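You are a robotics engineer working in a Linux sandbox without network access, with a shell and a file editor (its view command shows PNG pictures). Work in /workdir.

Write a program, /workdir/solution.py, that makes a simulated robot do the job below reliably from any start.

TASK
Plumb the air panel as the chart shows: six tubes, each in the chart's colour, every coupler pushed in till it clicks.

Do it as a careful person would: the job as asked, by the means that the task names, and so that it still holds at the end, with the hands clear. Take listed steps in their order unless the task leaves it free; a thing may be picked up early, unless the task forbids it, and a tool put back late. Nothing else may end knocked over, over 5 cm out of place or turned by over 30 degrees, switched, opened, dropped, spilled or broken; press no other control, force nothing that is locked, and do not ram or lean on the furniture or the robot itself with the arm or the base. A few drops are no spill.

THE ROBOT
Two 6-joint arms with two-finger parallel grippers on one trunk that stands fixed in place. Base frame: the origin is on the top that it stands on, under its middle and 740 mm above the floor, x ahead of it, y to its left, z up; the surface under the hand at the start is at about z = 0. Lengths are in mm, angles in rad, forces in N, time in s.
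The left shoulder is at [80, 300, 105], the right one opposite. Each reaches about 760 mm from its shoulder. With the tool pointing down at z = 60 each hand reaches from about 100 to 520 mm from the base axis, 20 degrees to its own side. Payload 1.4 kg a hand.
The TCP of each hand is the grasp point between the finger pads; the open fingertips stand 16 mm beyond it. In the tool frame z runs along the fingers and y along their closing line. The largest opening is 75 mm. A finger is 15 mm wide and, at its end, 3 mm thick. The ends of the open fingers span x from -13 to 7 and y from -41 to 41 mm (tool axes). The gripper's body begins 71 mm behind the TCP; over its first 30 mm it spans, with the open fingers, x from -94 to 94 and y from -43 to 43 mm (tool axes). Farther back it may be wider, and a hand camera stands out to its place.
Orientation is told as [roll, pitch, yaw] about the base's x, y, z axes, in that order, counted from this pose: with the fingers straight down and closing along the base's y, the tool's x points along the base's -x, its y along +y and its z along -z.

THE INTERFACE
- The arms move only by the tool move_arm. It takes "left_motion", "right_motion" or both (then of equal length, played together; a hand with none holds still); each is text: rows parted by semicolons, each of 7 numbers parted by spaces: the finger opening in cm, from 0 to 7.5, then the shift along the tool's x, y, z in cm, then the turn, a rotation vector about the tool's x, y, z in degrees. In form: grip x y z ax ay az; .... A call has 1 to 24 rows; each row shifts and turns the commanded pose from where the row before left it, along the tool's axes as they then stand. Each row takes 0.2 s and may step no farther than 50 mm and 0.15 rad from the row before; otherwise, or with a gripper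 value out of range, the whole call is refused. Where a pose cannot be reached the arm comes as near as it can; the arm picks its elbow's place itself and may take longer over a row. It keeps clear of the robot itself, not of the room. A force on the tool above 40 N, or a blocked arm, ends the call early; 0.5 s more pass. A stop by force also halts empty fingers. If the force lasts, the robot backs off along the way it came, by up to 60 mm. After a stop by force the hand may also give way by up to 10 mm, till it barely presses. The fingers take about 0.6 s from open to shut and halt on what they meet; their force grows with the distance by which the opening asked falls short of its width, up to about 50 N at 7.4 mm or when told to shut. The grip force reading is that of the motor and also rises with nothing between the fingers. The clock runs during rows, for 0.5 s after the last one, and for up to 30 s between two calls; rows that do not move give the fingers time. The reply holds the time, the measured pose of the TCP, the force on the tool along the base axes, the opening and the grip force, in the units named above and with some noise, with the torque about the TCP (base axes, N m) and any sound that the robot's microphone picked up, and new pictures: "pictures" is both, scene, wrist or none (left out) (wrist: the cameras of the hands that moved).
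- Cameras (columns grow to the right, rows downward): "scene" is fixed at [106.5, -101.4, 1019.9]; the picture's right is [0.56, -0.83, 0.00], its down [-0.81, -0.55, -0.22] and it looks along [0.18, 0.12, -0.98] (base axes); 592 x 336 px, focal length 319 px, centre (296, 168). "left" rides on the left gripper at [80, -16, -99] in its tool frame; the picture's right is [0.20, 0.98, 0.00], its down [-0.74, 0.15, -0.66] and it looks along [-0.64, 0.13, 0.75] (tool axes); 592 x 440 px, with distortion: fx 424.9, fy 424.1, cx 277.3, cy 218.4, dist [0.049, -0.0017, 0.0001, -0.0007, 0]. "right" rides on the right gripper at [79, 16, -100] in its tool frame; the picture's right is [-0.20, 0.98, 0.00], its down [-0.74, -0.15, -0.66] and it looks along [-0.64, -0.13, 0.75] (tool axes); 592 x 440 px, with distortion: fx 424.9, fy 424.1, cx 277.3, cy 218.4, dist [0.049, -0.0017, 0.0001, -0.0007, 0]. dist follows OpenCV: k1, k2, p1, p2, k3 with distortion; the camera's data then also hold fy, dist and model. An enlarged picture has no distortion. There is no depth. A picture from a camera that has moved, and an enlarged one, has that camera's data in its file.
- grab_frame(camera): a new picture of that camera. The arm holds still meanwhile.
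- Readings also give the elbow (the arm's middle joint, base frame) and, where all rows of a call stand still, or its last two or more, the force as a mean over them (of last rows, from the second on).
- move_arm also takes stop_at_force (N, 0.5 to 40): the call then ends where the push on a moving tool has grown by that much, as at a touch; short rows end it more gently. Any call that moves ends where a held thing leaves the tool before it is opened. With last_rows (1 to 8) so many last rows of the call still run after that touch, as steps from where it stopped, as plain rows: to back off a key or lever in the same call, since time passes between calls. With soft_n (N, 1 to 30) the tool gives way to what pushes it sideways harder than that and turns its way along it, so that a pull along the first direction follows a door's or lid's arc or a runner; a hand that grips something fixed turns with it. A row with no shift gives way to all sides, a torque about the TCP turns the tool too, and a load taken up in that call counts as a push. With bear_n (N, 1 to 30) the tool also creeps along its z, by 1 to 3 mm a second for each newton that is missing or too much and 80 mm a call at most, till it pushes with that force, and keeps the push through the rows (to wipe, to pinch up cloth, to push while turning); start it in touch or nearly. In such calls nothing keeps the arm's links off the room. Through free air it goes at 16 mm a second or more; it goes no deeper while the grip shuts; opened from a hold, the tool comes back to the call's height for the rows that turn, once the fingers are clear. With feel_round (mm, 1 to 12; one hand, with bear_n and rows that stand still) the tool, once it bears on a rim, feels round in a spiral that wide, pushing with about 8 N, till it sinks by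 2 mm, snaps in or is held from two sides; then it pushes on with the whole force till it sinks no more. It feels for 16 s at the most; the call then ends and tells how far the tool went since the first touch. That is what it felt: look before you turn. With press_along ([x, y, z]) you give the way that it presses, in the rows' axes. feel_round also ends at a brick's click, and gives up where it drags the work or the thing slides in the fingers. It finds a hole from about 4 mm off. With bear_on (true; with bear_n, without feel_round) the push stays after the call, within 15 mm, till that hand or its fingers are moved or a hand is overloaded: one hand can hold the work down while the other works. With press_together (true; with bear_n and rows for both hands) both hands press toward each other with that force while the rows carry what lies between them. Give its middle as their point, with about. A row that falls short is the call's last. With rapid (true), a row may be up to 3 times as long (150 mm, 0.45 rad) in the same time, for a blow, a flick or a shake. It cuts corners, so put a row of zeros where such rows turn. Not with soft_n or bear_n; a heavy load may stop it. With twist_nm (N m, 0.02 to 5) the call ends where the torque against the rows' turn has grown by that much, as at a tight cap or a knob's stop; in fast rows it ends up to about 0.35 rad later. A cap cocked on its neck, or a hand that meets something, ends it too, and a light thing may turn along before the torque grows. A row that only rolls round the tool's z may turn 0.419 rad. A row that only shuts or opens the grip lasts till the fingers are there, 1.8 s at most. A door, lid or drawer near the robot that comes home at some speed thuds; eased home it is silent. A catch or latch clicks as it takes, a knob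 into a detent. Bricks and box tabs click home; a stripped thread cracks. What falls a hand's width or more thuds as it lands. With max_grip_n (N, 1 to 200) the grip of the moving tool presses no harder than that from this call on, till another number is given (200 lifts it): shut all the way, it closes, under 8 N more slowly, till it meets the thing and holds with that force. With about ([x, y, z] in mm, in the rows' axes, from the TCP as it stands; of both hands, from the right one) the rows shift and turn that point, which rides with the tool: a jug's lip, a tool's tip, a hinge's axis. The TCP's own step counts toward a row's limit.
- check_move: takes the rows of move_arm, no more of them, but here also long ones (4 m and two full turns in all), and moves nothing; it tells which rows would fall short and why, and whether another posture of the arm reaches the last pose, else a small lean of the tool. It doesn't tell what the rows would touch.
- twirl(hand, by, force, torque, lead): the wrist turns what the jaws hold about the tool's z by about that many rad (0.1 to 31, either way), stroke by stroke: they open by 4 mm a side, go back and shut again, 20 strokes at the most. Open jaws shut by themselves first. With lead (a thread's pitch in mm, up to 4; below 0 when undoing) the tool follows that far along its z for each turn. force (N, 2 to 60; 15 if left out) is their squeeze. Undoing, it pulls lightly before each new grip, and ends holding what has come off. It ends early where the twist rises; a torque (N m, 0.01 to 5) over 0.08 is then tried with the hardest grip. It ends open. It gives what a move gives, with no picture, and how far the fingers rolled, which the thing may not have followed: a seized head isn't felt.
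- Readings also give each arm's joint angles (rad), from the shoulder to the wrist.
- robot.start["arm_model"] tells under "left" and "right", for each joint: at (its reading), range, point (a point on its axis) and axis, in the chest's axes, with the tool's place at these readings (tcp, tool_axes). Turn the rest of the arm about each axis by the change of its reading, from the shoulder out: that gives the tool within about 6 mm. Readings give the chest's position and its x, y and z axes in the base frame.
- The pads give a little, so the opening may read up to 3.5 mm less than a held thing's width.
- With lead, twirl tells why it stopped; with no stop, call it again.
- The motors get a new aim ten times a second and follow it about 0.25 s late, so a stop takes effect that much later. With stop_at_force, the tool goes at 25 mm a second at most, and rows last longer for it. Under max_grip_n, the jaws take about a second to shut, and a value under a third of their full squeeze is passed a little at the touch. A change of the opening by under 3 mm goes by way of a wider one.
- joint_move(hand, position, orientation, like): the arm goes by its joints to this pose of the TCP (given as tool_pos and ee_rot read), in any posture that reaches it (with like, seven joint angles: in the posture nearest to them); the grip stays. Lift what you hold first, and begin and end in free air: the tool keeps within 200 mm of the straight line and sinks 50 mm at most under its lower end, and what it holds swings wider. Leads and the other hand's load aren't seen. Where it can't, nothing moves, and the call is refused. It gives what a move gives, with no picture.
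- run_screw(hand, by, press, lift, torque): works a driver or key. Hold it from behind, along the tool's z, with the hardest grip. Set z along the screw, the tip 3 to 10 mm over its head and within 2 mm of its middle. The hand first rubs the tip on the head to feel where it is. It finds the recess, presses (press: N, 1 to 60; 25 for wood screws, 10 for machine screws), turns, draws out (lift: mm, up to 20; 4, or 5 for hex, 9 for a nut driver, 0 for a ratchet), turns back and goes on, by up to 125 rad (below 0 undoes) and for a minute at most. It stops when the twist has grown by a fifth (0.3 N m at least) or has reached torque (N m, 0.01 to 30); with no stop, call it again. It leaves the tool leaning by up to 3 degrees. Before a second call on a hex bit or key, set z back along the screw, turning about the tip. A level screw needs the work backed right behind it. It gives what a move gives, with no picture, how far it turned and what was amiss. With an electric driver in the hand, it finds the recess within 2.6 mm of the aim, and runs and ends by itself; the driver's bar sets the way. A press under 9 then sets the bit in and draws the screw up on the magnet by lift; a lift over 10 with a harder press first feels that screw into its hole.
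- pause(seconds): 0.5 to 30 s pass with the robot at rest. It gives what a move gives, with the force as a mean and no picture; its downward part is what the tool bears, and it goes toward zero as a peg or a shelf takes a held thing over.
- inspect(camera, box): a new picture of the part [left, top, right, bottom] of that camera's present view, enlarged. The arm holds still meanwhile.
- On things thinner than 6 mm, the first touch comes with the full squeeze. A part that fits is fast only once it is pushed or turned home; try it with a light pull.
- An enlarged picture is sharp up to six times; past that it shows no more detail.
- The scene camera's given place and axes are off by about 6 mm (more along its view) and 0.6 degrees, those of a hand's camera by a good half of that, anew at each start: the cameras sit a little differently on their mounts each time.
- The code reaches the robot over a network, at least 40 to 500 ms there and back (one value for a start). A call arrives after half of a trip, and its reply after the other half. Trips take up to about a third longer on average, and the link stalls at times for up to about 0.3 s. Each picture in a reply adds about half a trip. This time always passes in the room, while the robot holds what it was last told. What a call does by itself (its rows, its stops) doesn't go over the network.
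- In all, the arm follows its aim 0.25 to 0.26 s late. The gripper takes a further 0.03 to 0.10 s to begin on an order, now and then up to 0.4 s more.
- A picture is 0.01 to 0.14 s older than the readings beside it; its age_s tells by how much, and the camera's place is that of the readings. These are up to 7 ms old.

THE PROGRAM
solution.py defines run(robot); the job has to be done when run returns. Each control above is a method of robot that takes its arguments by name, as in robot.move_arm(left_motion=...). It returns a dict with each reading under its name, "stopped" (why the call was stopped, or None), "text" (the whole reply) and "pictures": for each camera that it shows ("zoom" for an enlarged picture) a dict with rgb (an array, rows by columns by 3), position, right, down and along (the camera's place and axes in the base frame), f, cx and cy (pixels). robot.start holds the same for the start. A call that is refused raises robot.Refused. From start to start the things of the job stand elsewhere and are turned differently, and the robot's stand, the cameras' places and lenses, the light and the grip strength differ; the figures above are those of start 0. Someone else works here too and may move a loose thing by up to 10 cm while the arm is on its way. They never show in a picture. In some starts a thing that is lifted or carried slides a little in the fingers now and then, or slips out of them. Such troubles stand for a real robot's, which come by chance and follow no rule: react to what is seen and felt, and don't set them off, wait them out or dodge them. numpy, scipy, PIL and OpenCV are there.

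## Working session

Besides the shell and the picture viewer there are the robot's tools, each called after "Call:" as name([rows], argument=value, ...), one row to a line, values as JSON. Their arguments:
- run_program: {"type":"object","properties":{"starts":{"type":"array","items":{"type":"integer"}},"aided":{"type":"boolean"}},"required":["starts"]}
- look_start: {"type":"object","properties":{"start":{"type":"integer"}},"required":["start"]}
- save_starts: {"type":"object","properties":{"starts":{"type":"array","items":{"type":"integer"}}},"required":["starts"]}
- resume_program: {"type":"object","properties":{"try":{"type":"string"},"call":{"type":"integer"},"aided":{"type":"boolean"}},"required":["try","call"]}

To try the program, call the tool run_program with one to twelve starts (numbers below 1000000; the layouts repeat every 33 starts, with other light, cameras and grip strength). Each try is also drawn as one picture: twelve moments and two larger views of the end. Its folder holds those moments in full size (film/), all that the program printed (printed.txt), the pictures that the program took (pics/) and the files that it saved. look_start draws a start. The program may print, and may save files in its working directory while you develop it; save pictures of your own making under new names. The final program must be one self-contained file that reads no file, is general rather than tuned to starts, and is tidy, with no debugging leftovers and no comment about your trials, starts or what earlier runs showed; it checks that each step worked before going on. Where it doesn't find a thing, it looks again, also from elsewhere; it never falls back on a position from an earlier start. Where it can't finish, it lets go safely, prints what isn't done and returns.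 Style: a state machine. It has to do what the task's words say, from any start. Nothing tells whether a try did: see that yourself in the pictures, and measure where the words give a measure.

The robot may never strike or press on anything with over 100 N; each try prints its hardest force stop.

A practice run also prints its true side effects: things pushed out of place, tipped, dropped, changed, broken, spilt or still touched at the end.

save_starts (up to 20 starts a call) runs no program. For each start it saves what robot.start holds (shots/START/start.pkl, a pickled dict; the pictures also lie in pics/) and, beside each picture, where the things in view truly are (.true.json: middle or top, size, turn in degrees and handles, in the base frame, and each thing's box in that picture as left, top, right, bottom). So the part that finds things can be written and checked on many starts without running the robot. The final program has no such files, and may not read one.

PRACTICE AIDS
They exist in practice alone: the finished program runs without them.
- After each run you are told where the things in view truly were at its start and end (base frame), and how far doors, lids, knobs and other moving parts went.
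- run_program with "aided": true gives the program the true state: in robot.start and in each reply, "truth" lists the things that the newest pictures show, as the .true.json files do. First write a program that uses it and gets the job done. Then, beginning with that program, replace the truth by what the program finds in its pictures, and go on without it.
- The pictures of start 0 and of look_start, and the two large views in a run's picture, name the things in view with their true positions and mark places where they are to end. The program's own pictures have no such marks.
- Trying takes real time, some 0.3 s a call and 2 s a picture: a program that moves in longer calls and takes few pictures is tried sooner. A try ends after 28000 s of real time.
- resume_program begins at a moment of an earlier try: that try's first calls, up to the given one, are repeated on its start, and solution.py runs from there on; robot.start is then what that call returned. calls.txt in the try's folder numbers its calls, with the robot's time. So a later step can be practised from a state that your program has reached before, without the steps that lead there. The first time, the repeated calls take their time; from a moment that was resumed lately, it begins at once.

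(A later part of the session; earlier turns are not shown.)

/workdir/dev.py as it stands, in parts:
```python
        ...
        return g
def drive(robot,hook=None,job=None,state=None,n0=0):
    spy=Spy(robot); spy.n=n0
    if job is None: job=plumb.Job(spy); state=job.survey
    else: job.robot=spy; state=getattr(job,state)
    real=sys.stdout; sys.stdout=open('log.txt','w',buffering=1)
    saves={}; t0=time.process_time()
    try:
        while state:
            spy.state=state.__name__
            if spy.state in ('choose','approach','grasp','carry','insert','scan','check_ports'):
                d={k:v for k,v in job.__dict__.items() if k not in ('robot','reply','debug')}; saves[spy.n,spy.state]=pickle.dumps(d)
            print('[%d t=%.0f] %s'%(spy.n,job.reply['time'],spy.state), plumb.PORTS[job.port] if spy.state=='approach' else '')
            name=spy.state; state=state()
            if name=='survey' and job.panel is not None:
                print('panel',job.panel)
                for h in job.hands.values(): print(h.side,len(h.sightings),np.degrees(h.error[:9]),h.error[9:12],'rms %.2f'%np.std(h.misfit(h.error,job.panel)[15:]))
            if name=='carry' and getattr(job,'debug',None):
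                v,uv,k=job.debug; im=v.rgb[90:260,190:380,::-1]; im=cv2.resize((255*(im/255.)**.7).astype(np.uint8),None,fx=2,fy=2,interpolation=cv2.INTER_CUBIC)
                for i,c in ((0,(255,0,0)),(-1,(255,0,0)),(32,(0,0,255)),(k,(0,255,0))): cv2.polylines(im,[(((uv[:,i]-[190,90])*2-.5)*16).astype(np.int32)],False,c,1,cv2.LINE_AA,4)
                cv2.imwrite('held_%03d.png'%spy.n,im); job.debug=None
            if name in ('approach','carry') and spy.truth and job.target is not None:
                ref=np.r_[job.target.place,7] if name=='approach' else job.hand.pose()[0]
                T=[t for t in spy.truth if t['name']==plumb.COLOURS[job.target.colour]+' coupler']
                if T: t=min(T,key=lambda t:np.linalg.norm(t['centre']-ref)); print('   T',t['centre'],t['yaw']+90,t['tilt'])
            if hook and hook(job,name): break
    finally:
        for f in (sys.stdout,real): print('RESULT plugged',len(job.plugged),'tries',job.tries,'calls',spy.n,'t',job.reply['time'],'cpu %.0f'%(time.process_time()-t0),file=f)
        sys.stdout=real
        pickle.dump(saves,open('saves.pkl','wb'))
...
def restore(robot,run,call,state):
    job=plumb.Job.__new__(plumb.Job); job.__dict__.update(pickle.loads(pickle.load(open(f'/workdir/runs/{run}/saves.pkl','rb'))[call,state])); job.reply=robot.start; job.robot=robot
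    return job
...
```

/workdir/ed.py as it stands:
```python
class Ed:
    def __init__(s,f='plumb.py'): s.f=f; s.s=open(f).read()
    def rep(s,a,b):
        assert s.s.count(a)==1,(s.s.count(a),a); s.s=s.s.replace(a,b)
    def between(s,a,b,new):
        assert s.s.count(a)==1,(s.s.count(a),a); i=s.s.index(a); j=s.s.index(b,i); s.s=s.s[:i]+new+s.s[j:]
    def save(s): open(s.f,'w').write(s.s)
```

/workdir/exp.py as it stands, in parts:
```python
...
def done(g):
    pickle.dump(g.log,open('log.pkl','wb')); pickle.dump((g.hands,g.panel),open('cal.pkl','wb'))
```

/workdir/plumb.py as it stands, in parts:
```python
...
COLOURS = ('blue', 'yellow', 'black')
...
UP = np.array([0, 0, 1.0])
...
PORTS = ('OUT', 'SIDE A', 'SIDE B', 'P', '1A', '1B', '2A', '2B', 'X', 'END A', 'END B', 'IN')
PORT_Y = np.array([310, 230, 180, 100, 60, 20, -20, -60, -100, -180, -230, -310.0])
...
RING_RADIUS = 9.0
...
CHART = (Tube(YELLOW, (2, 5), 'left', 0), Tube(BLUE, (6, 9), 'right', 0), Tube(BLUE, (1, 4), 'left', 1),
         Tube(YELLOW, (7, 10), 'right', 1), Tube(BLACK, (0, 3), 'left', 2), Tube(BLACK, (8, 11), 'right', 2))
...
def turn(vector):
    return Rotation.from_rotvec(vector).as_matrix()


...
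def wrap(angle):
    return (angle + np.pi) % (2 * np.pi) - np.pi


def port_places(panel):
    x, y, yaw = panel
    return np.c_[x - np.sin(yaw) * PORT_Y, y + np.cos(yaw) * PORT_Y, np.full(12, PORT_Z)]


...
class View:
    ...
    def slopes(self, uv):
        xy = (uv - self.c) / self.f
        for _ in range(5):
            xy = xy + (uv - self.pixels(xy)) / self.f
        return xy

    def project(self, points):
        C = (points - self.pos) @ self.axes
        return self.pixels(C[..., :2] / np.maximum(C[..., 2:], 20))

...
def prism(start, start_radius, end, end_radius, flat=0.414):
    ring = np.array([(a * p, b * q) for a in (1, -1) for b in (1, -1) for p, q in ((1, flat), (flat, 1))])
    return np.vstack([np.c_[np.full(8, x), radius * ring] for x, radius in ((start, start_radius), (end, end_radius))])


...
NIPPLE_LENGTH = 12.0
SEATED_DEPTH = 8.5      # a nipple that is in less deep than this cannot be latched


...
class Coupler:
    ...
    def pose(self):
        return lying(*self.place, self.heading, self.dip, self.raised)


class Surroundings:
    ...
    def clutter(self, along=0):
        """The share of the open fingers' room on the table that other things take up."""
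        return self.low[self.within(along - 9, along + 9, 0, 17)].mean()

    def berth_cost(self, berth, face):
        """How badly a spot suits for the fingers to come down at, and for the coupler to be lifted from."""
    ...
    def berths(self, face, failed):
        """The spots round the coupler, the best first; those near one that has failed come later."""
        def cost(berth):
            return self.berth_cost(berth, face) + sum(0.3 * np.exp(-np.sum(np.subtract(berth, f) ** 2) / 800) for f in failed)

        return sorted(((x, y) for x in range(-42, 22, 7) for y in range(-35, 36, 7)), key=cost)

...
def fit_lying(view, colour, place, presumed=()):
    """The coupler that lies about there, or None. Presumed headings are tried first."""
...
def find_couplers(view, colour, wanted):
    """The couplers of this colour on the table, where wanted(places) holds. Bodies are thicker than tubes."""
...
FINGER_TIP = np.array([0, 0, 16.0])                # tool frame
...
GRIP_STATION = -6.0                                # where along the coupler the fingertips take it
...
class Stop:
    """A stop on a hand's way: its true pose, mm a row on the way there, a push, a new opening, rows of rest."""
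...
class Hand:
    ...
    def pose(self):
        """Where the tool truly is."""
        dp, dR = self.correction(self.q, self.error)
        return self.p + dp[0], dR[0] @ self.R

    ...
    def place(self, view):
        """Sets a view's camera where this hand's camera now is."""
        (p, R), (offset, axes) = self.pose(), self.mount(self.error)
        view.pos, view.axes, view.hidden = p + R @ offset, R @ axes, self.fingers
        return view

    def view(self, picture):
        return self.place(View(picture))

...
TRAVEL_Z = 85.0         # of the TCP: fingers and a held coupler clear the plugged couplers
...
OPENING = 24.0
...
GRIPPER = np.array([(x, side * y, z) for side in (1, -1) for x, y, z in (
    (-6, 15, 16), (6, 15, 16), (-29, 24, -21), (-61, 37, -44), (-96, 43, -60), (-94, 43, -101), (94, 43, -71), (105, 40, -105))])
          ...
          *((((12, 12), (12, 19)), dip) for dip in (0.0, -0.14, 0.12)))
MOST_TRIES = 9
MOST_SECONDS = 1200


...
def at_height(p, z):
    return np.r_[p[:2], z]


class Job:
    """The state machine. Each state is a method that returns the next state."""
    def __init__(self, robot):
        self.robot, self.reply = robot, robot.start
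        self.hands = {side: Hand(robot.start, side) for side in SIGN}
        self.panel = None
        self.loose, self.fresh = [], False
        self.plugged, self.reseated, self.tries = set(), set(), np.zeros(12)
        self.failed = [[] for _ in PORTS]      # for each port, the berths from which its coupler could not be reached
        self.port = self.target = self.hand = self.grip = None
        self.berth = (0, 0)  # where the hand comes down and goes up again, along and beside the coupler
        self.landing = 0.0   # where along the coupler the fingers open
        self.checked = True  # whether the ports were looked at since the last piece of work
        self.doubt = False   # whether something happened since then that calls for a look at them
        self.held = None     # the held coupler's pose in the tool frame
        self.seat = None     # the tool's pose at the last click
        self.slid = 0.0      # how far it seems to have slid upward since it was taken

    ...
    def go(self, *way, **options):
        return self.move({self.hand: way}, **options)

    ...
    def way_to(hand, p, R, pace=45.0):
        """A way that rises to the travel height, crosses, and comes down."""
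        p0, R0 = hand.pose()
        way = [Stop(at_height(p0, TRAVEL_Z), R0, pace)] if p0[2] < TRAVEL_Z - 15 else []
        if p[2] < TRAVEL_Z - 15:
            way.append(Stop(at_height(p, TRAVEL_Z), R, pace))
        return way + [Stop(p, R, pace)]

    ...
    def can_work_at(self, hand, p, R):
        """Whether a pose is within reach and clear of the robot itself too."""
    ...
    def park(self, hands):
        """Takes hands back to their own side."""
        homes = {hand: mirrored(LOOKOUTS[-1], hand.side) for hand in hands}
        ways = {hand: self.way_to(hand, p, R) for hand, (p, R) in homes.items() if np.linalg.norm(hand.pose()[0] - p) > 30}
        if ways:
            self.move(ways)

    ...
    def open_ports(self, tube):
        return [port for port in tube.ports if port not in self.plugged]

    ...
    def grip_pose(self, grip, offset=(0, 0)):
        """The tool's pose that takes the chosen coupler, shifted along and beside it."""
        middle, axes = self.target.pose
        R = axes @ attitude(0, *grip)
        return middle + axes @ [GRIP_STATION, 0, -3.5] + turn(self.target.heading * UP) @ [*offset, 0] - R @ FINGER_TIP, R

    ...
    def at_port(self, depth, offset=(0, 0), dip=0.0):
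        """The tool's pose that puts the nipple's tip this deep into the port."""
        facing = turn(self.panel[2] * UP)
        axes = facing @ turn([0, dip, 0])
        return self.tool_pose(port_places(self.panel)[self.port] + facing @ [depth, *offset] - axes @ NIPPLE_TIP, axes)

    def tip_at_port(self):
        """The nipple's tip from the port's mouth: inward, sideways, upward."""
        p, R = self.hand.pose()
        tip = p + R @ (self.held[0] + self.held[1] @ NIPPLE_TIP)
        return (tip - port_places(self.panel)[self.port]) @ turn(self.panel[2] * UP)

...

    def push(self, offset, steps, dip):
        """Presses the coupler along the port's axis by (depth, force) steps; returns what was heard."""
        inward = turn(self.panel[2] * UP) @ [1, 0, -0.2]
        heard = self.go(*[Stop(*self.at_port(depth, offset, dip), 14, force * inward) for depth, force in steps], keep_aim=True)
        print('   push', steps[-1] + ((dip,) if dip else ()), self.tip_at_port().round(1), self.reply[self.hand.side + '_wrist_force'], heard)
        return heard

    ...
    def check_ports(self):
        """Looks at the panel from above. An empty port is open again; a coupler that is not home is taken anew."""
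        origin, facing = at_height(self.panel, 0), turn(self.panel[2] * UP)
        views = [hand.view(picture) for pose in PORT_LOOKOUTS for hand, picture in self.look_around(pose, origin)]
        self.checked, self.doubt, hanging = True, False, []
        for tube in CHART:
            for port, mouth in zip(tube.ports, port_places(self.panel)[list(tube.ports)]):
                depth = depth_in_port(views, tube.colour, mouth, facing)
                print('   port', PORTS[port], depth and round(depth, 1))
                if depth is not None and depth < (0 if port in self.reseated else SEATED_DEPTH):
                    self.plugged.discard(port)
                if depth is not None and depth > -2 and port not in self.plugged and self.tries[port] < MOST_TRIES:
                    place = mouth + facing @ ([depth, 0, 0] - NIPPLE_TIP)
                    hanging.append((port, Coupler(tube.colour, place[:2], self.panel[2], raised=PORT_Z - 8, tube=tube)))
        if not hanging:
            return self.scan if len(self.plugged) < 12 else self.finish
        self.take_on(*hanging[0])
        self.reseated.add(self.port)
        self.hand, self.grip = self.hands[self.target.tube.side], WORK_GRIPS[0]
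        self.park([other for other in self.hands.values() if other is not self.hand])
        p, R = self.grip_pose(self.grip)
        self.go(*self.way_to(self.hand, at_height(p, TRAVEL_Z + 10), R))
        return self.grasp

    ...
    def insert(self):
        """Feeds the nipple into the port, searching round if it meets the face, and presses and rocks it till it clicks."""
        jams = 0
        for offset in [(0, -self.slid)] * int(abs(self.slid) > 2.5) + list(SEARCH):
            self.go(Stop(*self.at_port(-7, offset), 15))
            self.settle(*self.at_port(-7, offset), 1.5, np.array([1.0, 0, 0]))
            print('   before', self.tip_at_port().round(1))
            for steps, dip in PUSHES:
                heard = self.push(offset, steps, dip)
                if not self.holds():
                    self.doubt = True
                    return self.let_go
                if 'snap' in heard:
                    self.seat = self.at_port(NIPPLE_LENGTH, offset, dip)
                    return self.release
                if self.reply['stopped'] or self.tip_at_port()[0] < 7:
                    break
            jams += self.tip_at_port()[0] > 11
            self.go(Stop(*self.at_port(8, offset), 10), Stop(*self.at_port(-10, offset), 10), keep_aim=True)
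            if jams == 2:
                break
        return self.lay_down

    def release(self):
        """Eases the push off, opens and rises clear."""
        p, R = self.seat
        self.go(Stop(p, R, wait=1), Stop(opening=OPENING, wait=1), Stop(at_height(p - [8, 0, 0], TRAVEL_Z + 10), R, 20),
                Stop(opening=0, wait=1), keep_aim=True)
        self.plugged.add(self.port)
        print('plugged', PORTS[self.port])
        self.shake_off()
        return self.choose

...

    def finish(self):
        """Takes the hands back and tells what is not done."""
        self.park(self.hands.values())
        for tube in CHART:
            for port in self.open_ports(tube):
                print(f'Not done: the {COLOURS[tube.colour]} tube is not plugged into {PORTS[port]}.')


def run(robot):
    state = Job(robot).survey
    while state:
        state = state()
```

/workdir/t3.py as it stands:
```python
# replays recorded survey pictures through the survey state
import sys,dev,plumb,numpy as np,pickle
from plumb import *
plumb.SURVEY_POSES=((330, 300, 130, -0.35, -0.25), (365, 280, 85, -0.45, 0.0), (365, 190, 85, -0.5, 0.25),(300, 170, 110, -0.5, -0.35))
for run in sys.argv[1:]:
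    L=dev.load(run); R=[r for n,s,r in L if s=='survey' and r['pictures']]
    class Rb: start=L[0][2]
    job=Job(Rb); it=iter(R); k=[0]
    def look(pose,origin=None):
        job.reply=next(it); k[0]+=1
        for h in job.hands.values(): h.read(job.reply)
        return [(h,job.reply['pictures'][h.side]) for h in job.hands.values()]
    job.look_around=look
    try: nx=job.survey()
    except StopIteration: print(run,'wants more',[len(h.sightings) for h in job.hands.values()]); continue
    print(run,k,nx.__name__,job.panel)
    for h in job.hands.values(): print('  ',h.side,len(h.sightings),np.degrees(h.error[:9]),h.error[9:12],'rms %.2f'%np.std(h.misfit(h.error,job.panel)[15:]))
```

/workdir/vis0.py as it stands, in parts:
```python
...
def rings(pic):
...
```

```bash
cd /workdir && cp plumb.py plumb_v5.py && cat > a_.py <<'E'
from ed import Ed
import re
e=Ed()
# debug output out
lines=[l for l in e.s.split('\n') if not re.match(r"\s*(print\('(stock|   |plugged)|self\.debug = )",l)]
e.s='\n'.join(lines)
e.rep('''        inward = turn(self.panel[2] * UP) @ [1, 0, -0.2]
        heard = self.go(*[Stop(*self.at_port(depth, offset, dip), 14, force * inward) for depth, force in steps], keep_aim=True)
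        return heard
''','''        return self.go(*[self.pressing(depth, force, offset, dip) for depth, force in steps], keep_aim=True)
''')
e.rep('''    def push(self, offset, steps, dip):''','''    def pressing(self, depth, force, offset, dip):
        """The stop that presses the coupler along the port's axis with this force at this depth."""
        return Stop(*self.at_port(depth, offset, dip), 14, turn(self.panel[2] * UP) @ [force, 0, -0.2 * force])

    def push(self, offset, steps, dip):''')
e.rep('''"""Presses the coupler along the port's axis by (depth, force) steps; returns what was heard."""''','''"""Presses the coupler in by (depth, force) steps; returns what was heard."""''')
e.rep('''self.seat = self.at_port(NIPPLE_LENGTH, offset, dip)''','''self.seat = (offset, dip)''')
e.rep('''        self.seat = None     # the tool's pose at the last click''','''        self.seat = None     # the offset and dip at which it clicked''')
e.between('    def release(self):','        self.plugged.add(self.port)','''    def release(self):
        """Presses the latched coupler right home, eases the push off, opens and rises clear."""
        firm, light = (self.pressing(NIPPLE_LENGTH, force, *self.seat) for force in (19, 4))
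        clear = Stop(at_height(light.p - [8, 0, 0], TRAVEL_Z + 10), light.R, 20)
        self.go(firm, Stop(wait=2), light, Stop(wait=1), Stop(opening=OPENING, wait=1), clear, Stop(opening=0, wait=1),
                keep_aim=True)
''')
e.rep('''        self.checked, self.doubt, hanging = True, False, []
''','''        least = SEATED_DEPTH if self.doubt else LOOSE_DEPTH
        self.checked, self.doubt, hanging = True, False, []
''')
e.rep('''(0 if port in self.reseated else SEATED_DEPTH)''','''(0 if port in self.reseated else least)''')
e.rep('''SEATED_DEPTH = 8.5      # a nipple that is in less deep than this cannot be latched
''','''SEATED_DEPTH = 8.5      # a nipple that seems to be in less deep than this may not be latched
LOOSE_DEPTH = 4.5       # and less deep than this, it is not
''')
e.between('    def finish(self):','def run(robot):','''    def finish(self):
        """Takes the hands back."""
        self.park(self.hands.values())
        return self.report

    def report(self):
        """Tells what is not done."""
        for tube in CHART:
            for port in self.open_ports(tube):
                print(f'Not done: the {COLOURS[tube.colour]} tube is not plugged into {PORTS[port]}.')

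    def refused(self):
        """After a refused call: lets go and looks anew, or gives up if that keeps happening."""
        self.refusals += 1
        if self.refusals > MOST_REFUSALS:
            return self.report
        return self.let_go if self.hand else self.finish


''')
i=e.s.index('def run(robot):')
e.s=e.s[:i]+'''def run(robot):
    job = Job(robot)
    state = job.survey
    while state:
        try:
            state = state()
        except robot.Refused:
            state = job.refused
'''
e.rep('''MOST_TRIES = 9
''','''MOST_TRIES = 9
MOST_REFUSALS = 3
''')
e.rep('''        self.port = self.target = self.hand = self.grip = None
''','''        self.refusals = 0
        self.port = self.target = self.hand = self.grip = None
''')
e.save()

d=Ed('dev.py')
d.rep('def drive(robot','''class Job(plumb.Job):
    def take_stock(s,sightings):
        r=super().take_stock(sightings)
        print('stock',' '.join('%s%s%d,%d/%d(%.2f,%.2f)'%(plumb.COLOURS[c.colour][2],c.tube.side[0],*c.place,np.degrees(c.heading),c.score,c.clutter) for c in sorted(s.loose,key=lambda c:-c.place[1])))
        return r
    def hover(s,aside):
        v,f=super().hover(aside); t=s.target
        if f:
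            c=max(f,key=lambda c:c.score-np.linalg.norm(c.place-t.place)/100-abs(plumb.wrap(c.heading-t.heading))/10)
            print('   hover',c.place.round(1),round(np.degrees(c.heading),1),round(c.score,2),round(c.clutter,2),s.grip,'dip %d'%np.degrees(c.dip),s.hand.side[0] if s.hand.side!=t.tube.side else '','~' if aside else '')
        elif v: print('   none'+'~'*bool(aside))
        return v,f
    def holds(s):
        if s.robot.state=='grasp': print('   grip',(*s.berth,round(s.landing)),(s.hand.pose()[0]-s.grip_pose(s.grip)[0]).round(1),s.hand.gap)
        elif not super().holds(): print('   LOST',s.hand.gap)
        return super().holds()
    def slide_seen(s,view):
        r=super().slide_seen(view); print('   held',s.held[0].round(1),'slid',r); return r
    def push(s,offset,steps,dip):
        if len(steps)>3: print('   before',s.tip_at_port().round(1))
        h=super().push(offset,steps,dip)
        print('   push',steps[-1]+((dip,) if dip else ()),s.tip_at_port().round(1),s.reply[s.hand.side+'_wrist_force'],h); return h
    def shake_off(s):
        if s.robot.state=='release': print('plugged',plumb.PORTS[s.port])
        if s.hand.gap>=2 or s.hand.pose()[0][2]<plumb.TRAVEL_Z-10: print('   shake',s.hand.gap,s.hand.pose()[0].round())
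        super().shake_off()
_depth=plumb.depth_in_port
def depth_in_port(*a):
    d=_depth(*a); print('   port',d and round(d,1)); return d
plumb.depth_in_port=depth_in_port
def drive(robot''')
d.rep('job=plumb.Job(spy)','job=Job(spy)')
d.rep('job=plumb.Job.__new__(plumb.Job)','job=Job.__new__(Job)')
d.between("            if name=='carry' and getattr","            if name in ('approach','carry')","")
d.save()
E
python3 a_.py; grep -n "print\|debug" plumb.py; awk 'length>125 {print FILENAME": "FNR": "length}' plumb.py; python3 -c "import dev"; python3 -m pyflakes plumb.py 2>&1 | head
```

```text
987:            print('The panel was not found.')
1195:                print(f'Not done: the {COLOURS[tube.colour]} tube is not plugged into {PORTS[port]}.')
plumb.py: 375: 126
plumb.py: 666: 129
plumb.py: 1102: 135
plumb.py: 1181: 129
python3.13: No module named pyflakes
```

```bash
cd /workdir && awk 'length>120 {print FNR": "$0}' plumb.py
```

```text
176:                 rings.append((view.slopes(view.project(anchor + [0, y, z])), 400 * RING_RADIUS / np.sqrt(narrow * wide)))
183:     Returns (port, slopes) for each ring and the panel's pose that follows from them; no rings if the pattern is unclear.
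198:     return [(port, xy) for port, (xy, _) in zip(ports, rings)], np.r_[P[:, 0].mean(), (P[:, 1] - PORT_Y[ports]).mean(), 0]
235: PARTS = np.array([prism(10, 3.5, 21.2, 3.2), prism(-16, 7, 10, 7, 0.55), prism(-22, 3.9, -16, 5), prism(-32, 3, -22, 3)])
370:         return crowding + (self.taken * ahead)[swept].sum() / 2000 + distance / 600 + max(berth[0], 0) * self.clutter() / 60
375:             return self.berth_cost(berth, face) + sum(0.3 * np.exp(-np.sum(np.subtract(berth, f) ** 2) / 800) for f in failed)
626:             C = np.einsum('ni,nij->nj', port_places(panel)[S[:, 21].astype(int)] - S[:, 6:9] - dp - R @ offset, R @ axes)
666:     (-6, 15, 16), (6, 15, 16), (-29, 24, -21), (-61, 37, -44), (-96, 43, -60), (-94, 43, -101), (94, 43, -71), (105, 40, -105))])
768:         if z[GRIPPER[:, 2] < 0].min() < 16 or np.any((np.abs(y) < 365) & (((x > -3) & (z < 72)) | ((x > 5) & (z < 112)))):
786:         ways = {hand: self.way_to(hand, p, R) for hand, (p, R) in homes.items() if np.linalg.norm(hand.pose()[0] - p) > 30}
800:         """Places the shots' cameras by the present errors, and makes the rings that match names the hands' sightings."""
833:         """How unlikely couplers are to be this tube's: far from its ports, or not side by side as an unused tube's lie."""
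910:         found = find_couplers(view, target.colour, wanted) + [fit_lying(view, target.colour, target.place, [target.heading])]
922:         return middle + axes @ [GRIP_STATION, 0, -3.5] + turn(self.target.heading * UP) @ [*offset, 0] - R @ FINGER_TIP, R
959:         """Makes sure that the hand is up and its shut fingers are empty; a tube between them drops out as they rise open."""
966:             self.go(Stop(p + 3 * UP, R, opening=45, wait=1), Stop(at_height(p, z), upright, 15), Stop(opening=0, wait=1))
1047:                 cost = 7 * tube.layer + 3 * self.tries[port] + 20 * max(max(c.clutter for c in ends) - 0.08, 0) + 8 * len(ys)
1084:                                    if not any(berth) or self.can_work_at(hand, *self.grip_pose(self.grip, berth))), (0, 0))
1102:         self.go(Stop(opening=OPENING + 20 * abs(self.grip[1] - flip), wait=1), *slide, Stop(p, R, 10, wait=1), Stop(opening=0, wait=2))
1131:         """Feeds the nipple into the port, searching round if it meets the face, and presses and rocks it till it clicks."""
1181:         self.go(Stop(p + UP, R, opening=max(OPENING, hand.gap + 8), wait=2), Stop(at_height(p, max(p[2], TRAVEL_Z + 10)), R, 20),
```

```bash
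cd /workdir && cat > a_.py <<'E'
from ed import Ed
e=Ed()
e.rep('''                rings.append((view.slopes(view.project(anchor + [0, y, z])), 400 * RING_RADIUS / np.sqrt(narrow * wide)))
''','''                depth = 200 * 2 * RING_RADIUS / np.sqrt(narrow * wide)
                rings.append((view.slopes(view.project(anchor + [0, y, z])), depth))
''')
e.rep('''    Returns (port, slopes) for each ring and the panel's pose that follows from them; no rings if the pattern is unclear.''',
'''    Returns (port, slopes) for each ring and the panel's pose that follows; no rings if the pattern is unclear.''')
e.rep('''    return [(port, xy) for port, (xy, _) in zip(ports, rings)], np.r_[P[:, 0].mean(), (P[:, 1] - PORT_Y[ports]).mean(), 0]
''','''    guess = np.r_[P[:, 0].mean(), (P[:, 1] - PORT_Y[ports]).mean(), 0]
    return [(port, xy) for port, (xy, _) in zip(ports, rings)], guess
''')
e.rep('''prism(-16, 7, 10, 7, 0.55), prism(-22, 3.9, -16, 5), prism(-32, 3, -22, 3)])''','''prism(-16, 7, 10, 7, 0.55), prism(-22, 3.9, -16, 5),
                  prism(-32, 3, -22, 3)])''')
e.rep('''        return crowding + (self.taken * ahead)[swept].sum() / 2000 + distance / 600 + max(berth[0], 0) * self.clutter() / 60
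''','''        shoving = (self.taken * ahead)[swept].sum() / 2000
        return crowding + shoving + distance / 600 + max(berth[0], 0) * self.clutter() / 60
''')
e.rep('''            return self.berth_cost(berth, face) + sum(0.3 * np.exp(-np.sum(np.subtract(berth, f) ** 2) / 800) for f in failed)
''','''            nearness = sum(np.exp(-np.sum(np.subtract(berth, other) ** 2) / 800) for other in failed)
            return self.berth_cost(berth, face) + 0.3 * nearness
''')
e.rep('''            C = np.einsum('ni,nij->nj', port_places(panel)[S[:, 21].astype(int)] - S[:, 6:9] - dp - R @ offset, R @ axes)
''','''            rings = port_places(panel)[S[:, 21].astype(int)]
            C = np.einsum('ni,nij->nj', rings - S[:, 6:9] - dp - R @ offset, R @ axes)
''')
e.rep('''(-96, 43, -60), (-94, 43, -101), (94, 43, -71), (105, 40, -105))])''','''(-96, 43, -60), (-94, 43, -101), (94, 43, -71),
    (105, 40, -105))])''')
e.rep('''        if z[GRIPPER[:, 2] < 0].min() < 16 or np.any((np.abs(y) < 365) & (((x > -3) & (z < 72)) | ((x > 5) & (z < 112)))):
''','''        in_panel = (np.abs(y) < 365) & (((x > -3) & (z < 72)) | ((x > 5) & (z < 112)))
        if z[GRIPPER[:, 2] < 0].min() < 16 or in_panel.any():
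''')
e.rep('''        ways = {hand: self.way_to(hand, p, R) for hand, (p, R) in homes.items() if np.linalg.norm(hand.pose()[0] - p) > 30}
''','''        ways = {hand: self.way_to(hand, p, R) for hand, (p, R) in homes.items()
                if np.linalg.norm(hand.pose()[0] - p) > 30}
''')
e.rep('''"""Places the shots' cameras by the present errors, and makes the rings that match names the hands' sightings."""''',
'''"""Places the shots' cameras by the present errors; the rings named by match become the hands' sightings."""''')
e.rep('''"""How unlikely couplers are to be this tube's: far from its ports, or not side by side as an unused tube's lie."""''',
'''"""How unlikely couplers are to be this tube's: far from its ports, or not side by side as its two ends lie."""''')
e.rep('''        found = find_couplers(view, target.colour, wanted) + [fit_lying(view, target.colour, target.place, [target.heading])]
''','''        found = find_couplers(view, target.colour, wanted)
        found.append(fit_lying(view, target.colour, target.place, [target.heading]))
''')
e.rep('''        return middle + axes @ [GRIP_STATION, 0, -3.5] + turn(self.target.heading * UP) @ [*offset, 0] - R @ FINGER_TIP, R
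''','''        tips = middle + axes @ [GRIP_STATION, 0, -3.5] + turn(self.target.heading * UP) @ [*offset, 0]
        return tips - R @ FINGER_TIP, R
''')
e.rep('''"""Makes sure that the hand is up and its shut fingers are empty; a tube between them drops out as they rise open."""''',
'''"""Makes sure that the hand is up and its shut fingers are empty; a caught tube drops as they rise open."""''')
e.rep('''Stop(at_height(p, z), upright, 15), Stop(opening=0, wait=1))''','''Stop(at_height(p, z), upright, 15),
                    Stop(opening=0, wait=1))''')
e.rep('''                cost = 7 * tube.layer + 3 * self.tries[port] + 20 * max(max(c.clutter for c in ends) - 0.08, 0) + 8 * len(ys)
''','''                cost = 8 * len(ys) + 7 * tube.layer + 3 * self.tries[port] + 4 * (coupler.score < 0.5)
                cost += 20 * max(max(end.clutter for end in ends) - 0.08, 0)
''')
e.rep('''options.append((cost + 4 * (coupler.score < 0.5), port, coupler))''','''options.append((cost, port, coupler))''')
e.between('''                self.berth = next((berth for berth''','''                self.landing =''','''                berths = (berth for berth in around.berths(self.panel[0], self.failed[self.port])[:6]
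                          if not any(berth) or self.can_work_at(hand, *self.grip_pose(self.grip, berth)))
                self.berth = next(berths, (0, 0))
''')
e.rep('''*slide, Stop(p, R, 10, wait=1), Stop(opening=0, wait=2))''','''*slide, Stop(p, R, 10, wait=1),
                Stop(opening=0, wait=2))''')
e.rep('''"""Feeds the nipple into the port, searching round if it meets the face, and presses and rocks it till it clicks."""''',
'''"""Feeds the nipple into the port, searching round if it meets the face; presses and rocks it till it clicks."""''')
e.rep('''wait=2), Stop(at_height(p, max(p[2], TRAVEL_Z + 10)), R, 20),
                Stop(opening=0, wait=1))''','''wait=2),
                Stop(at_height(p, max(p[2], TRAVEL_Z + 10)), R, 20), Stop(opening=0, wait=1))''')
e.save()
E
python3 a_.py; awk 'length>120 {print FNR": "$0}' plumb.py; python3 t3.py 023_start74 | tail -3
```

```text
023_start74 [11] choose [429.63 -42.73   0.04]
   left 21 [-1.97 -0.38  0.68  5.18  0.98  0.4   0.03  0.23  0.32] [ 2.12  1.57 -5.88] rms 0.77
   right 42 [ 2.58  0.01 -0.15  0.59 -0.83 -2.48  0.04  0.04  0.32] [ 0.61 -3.07 -3.49] rms 0.66
```

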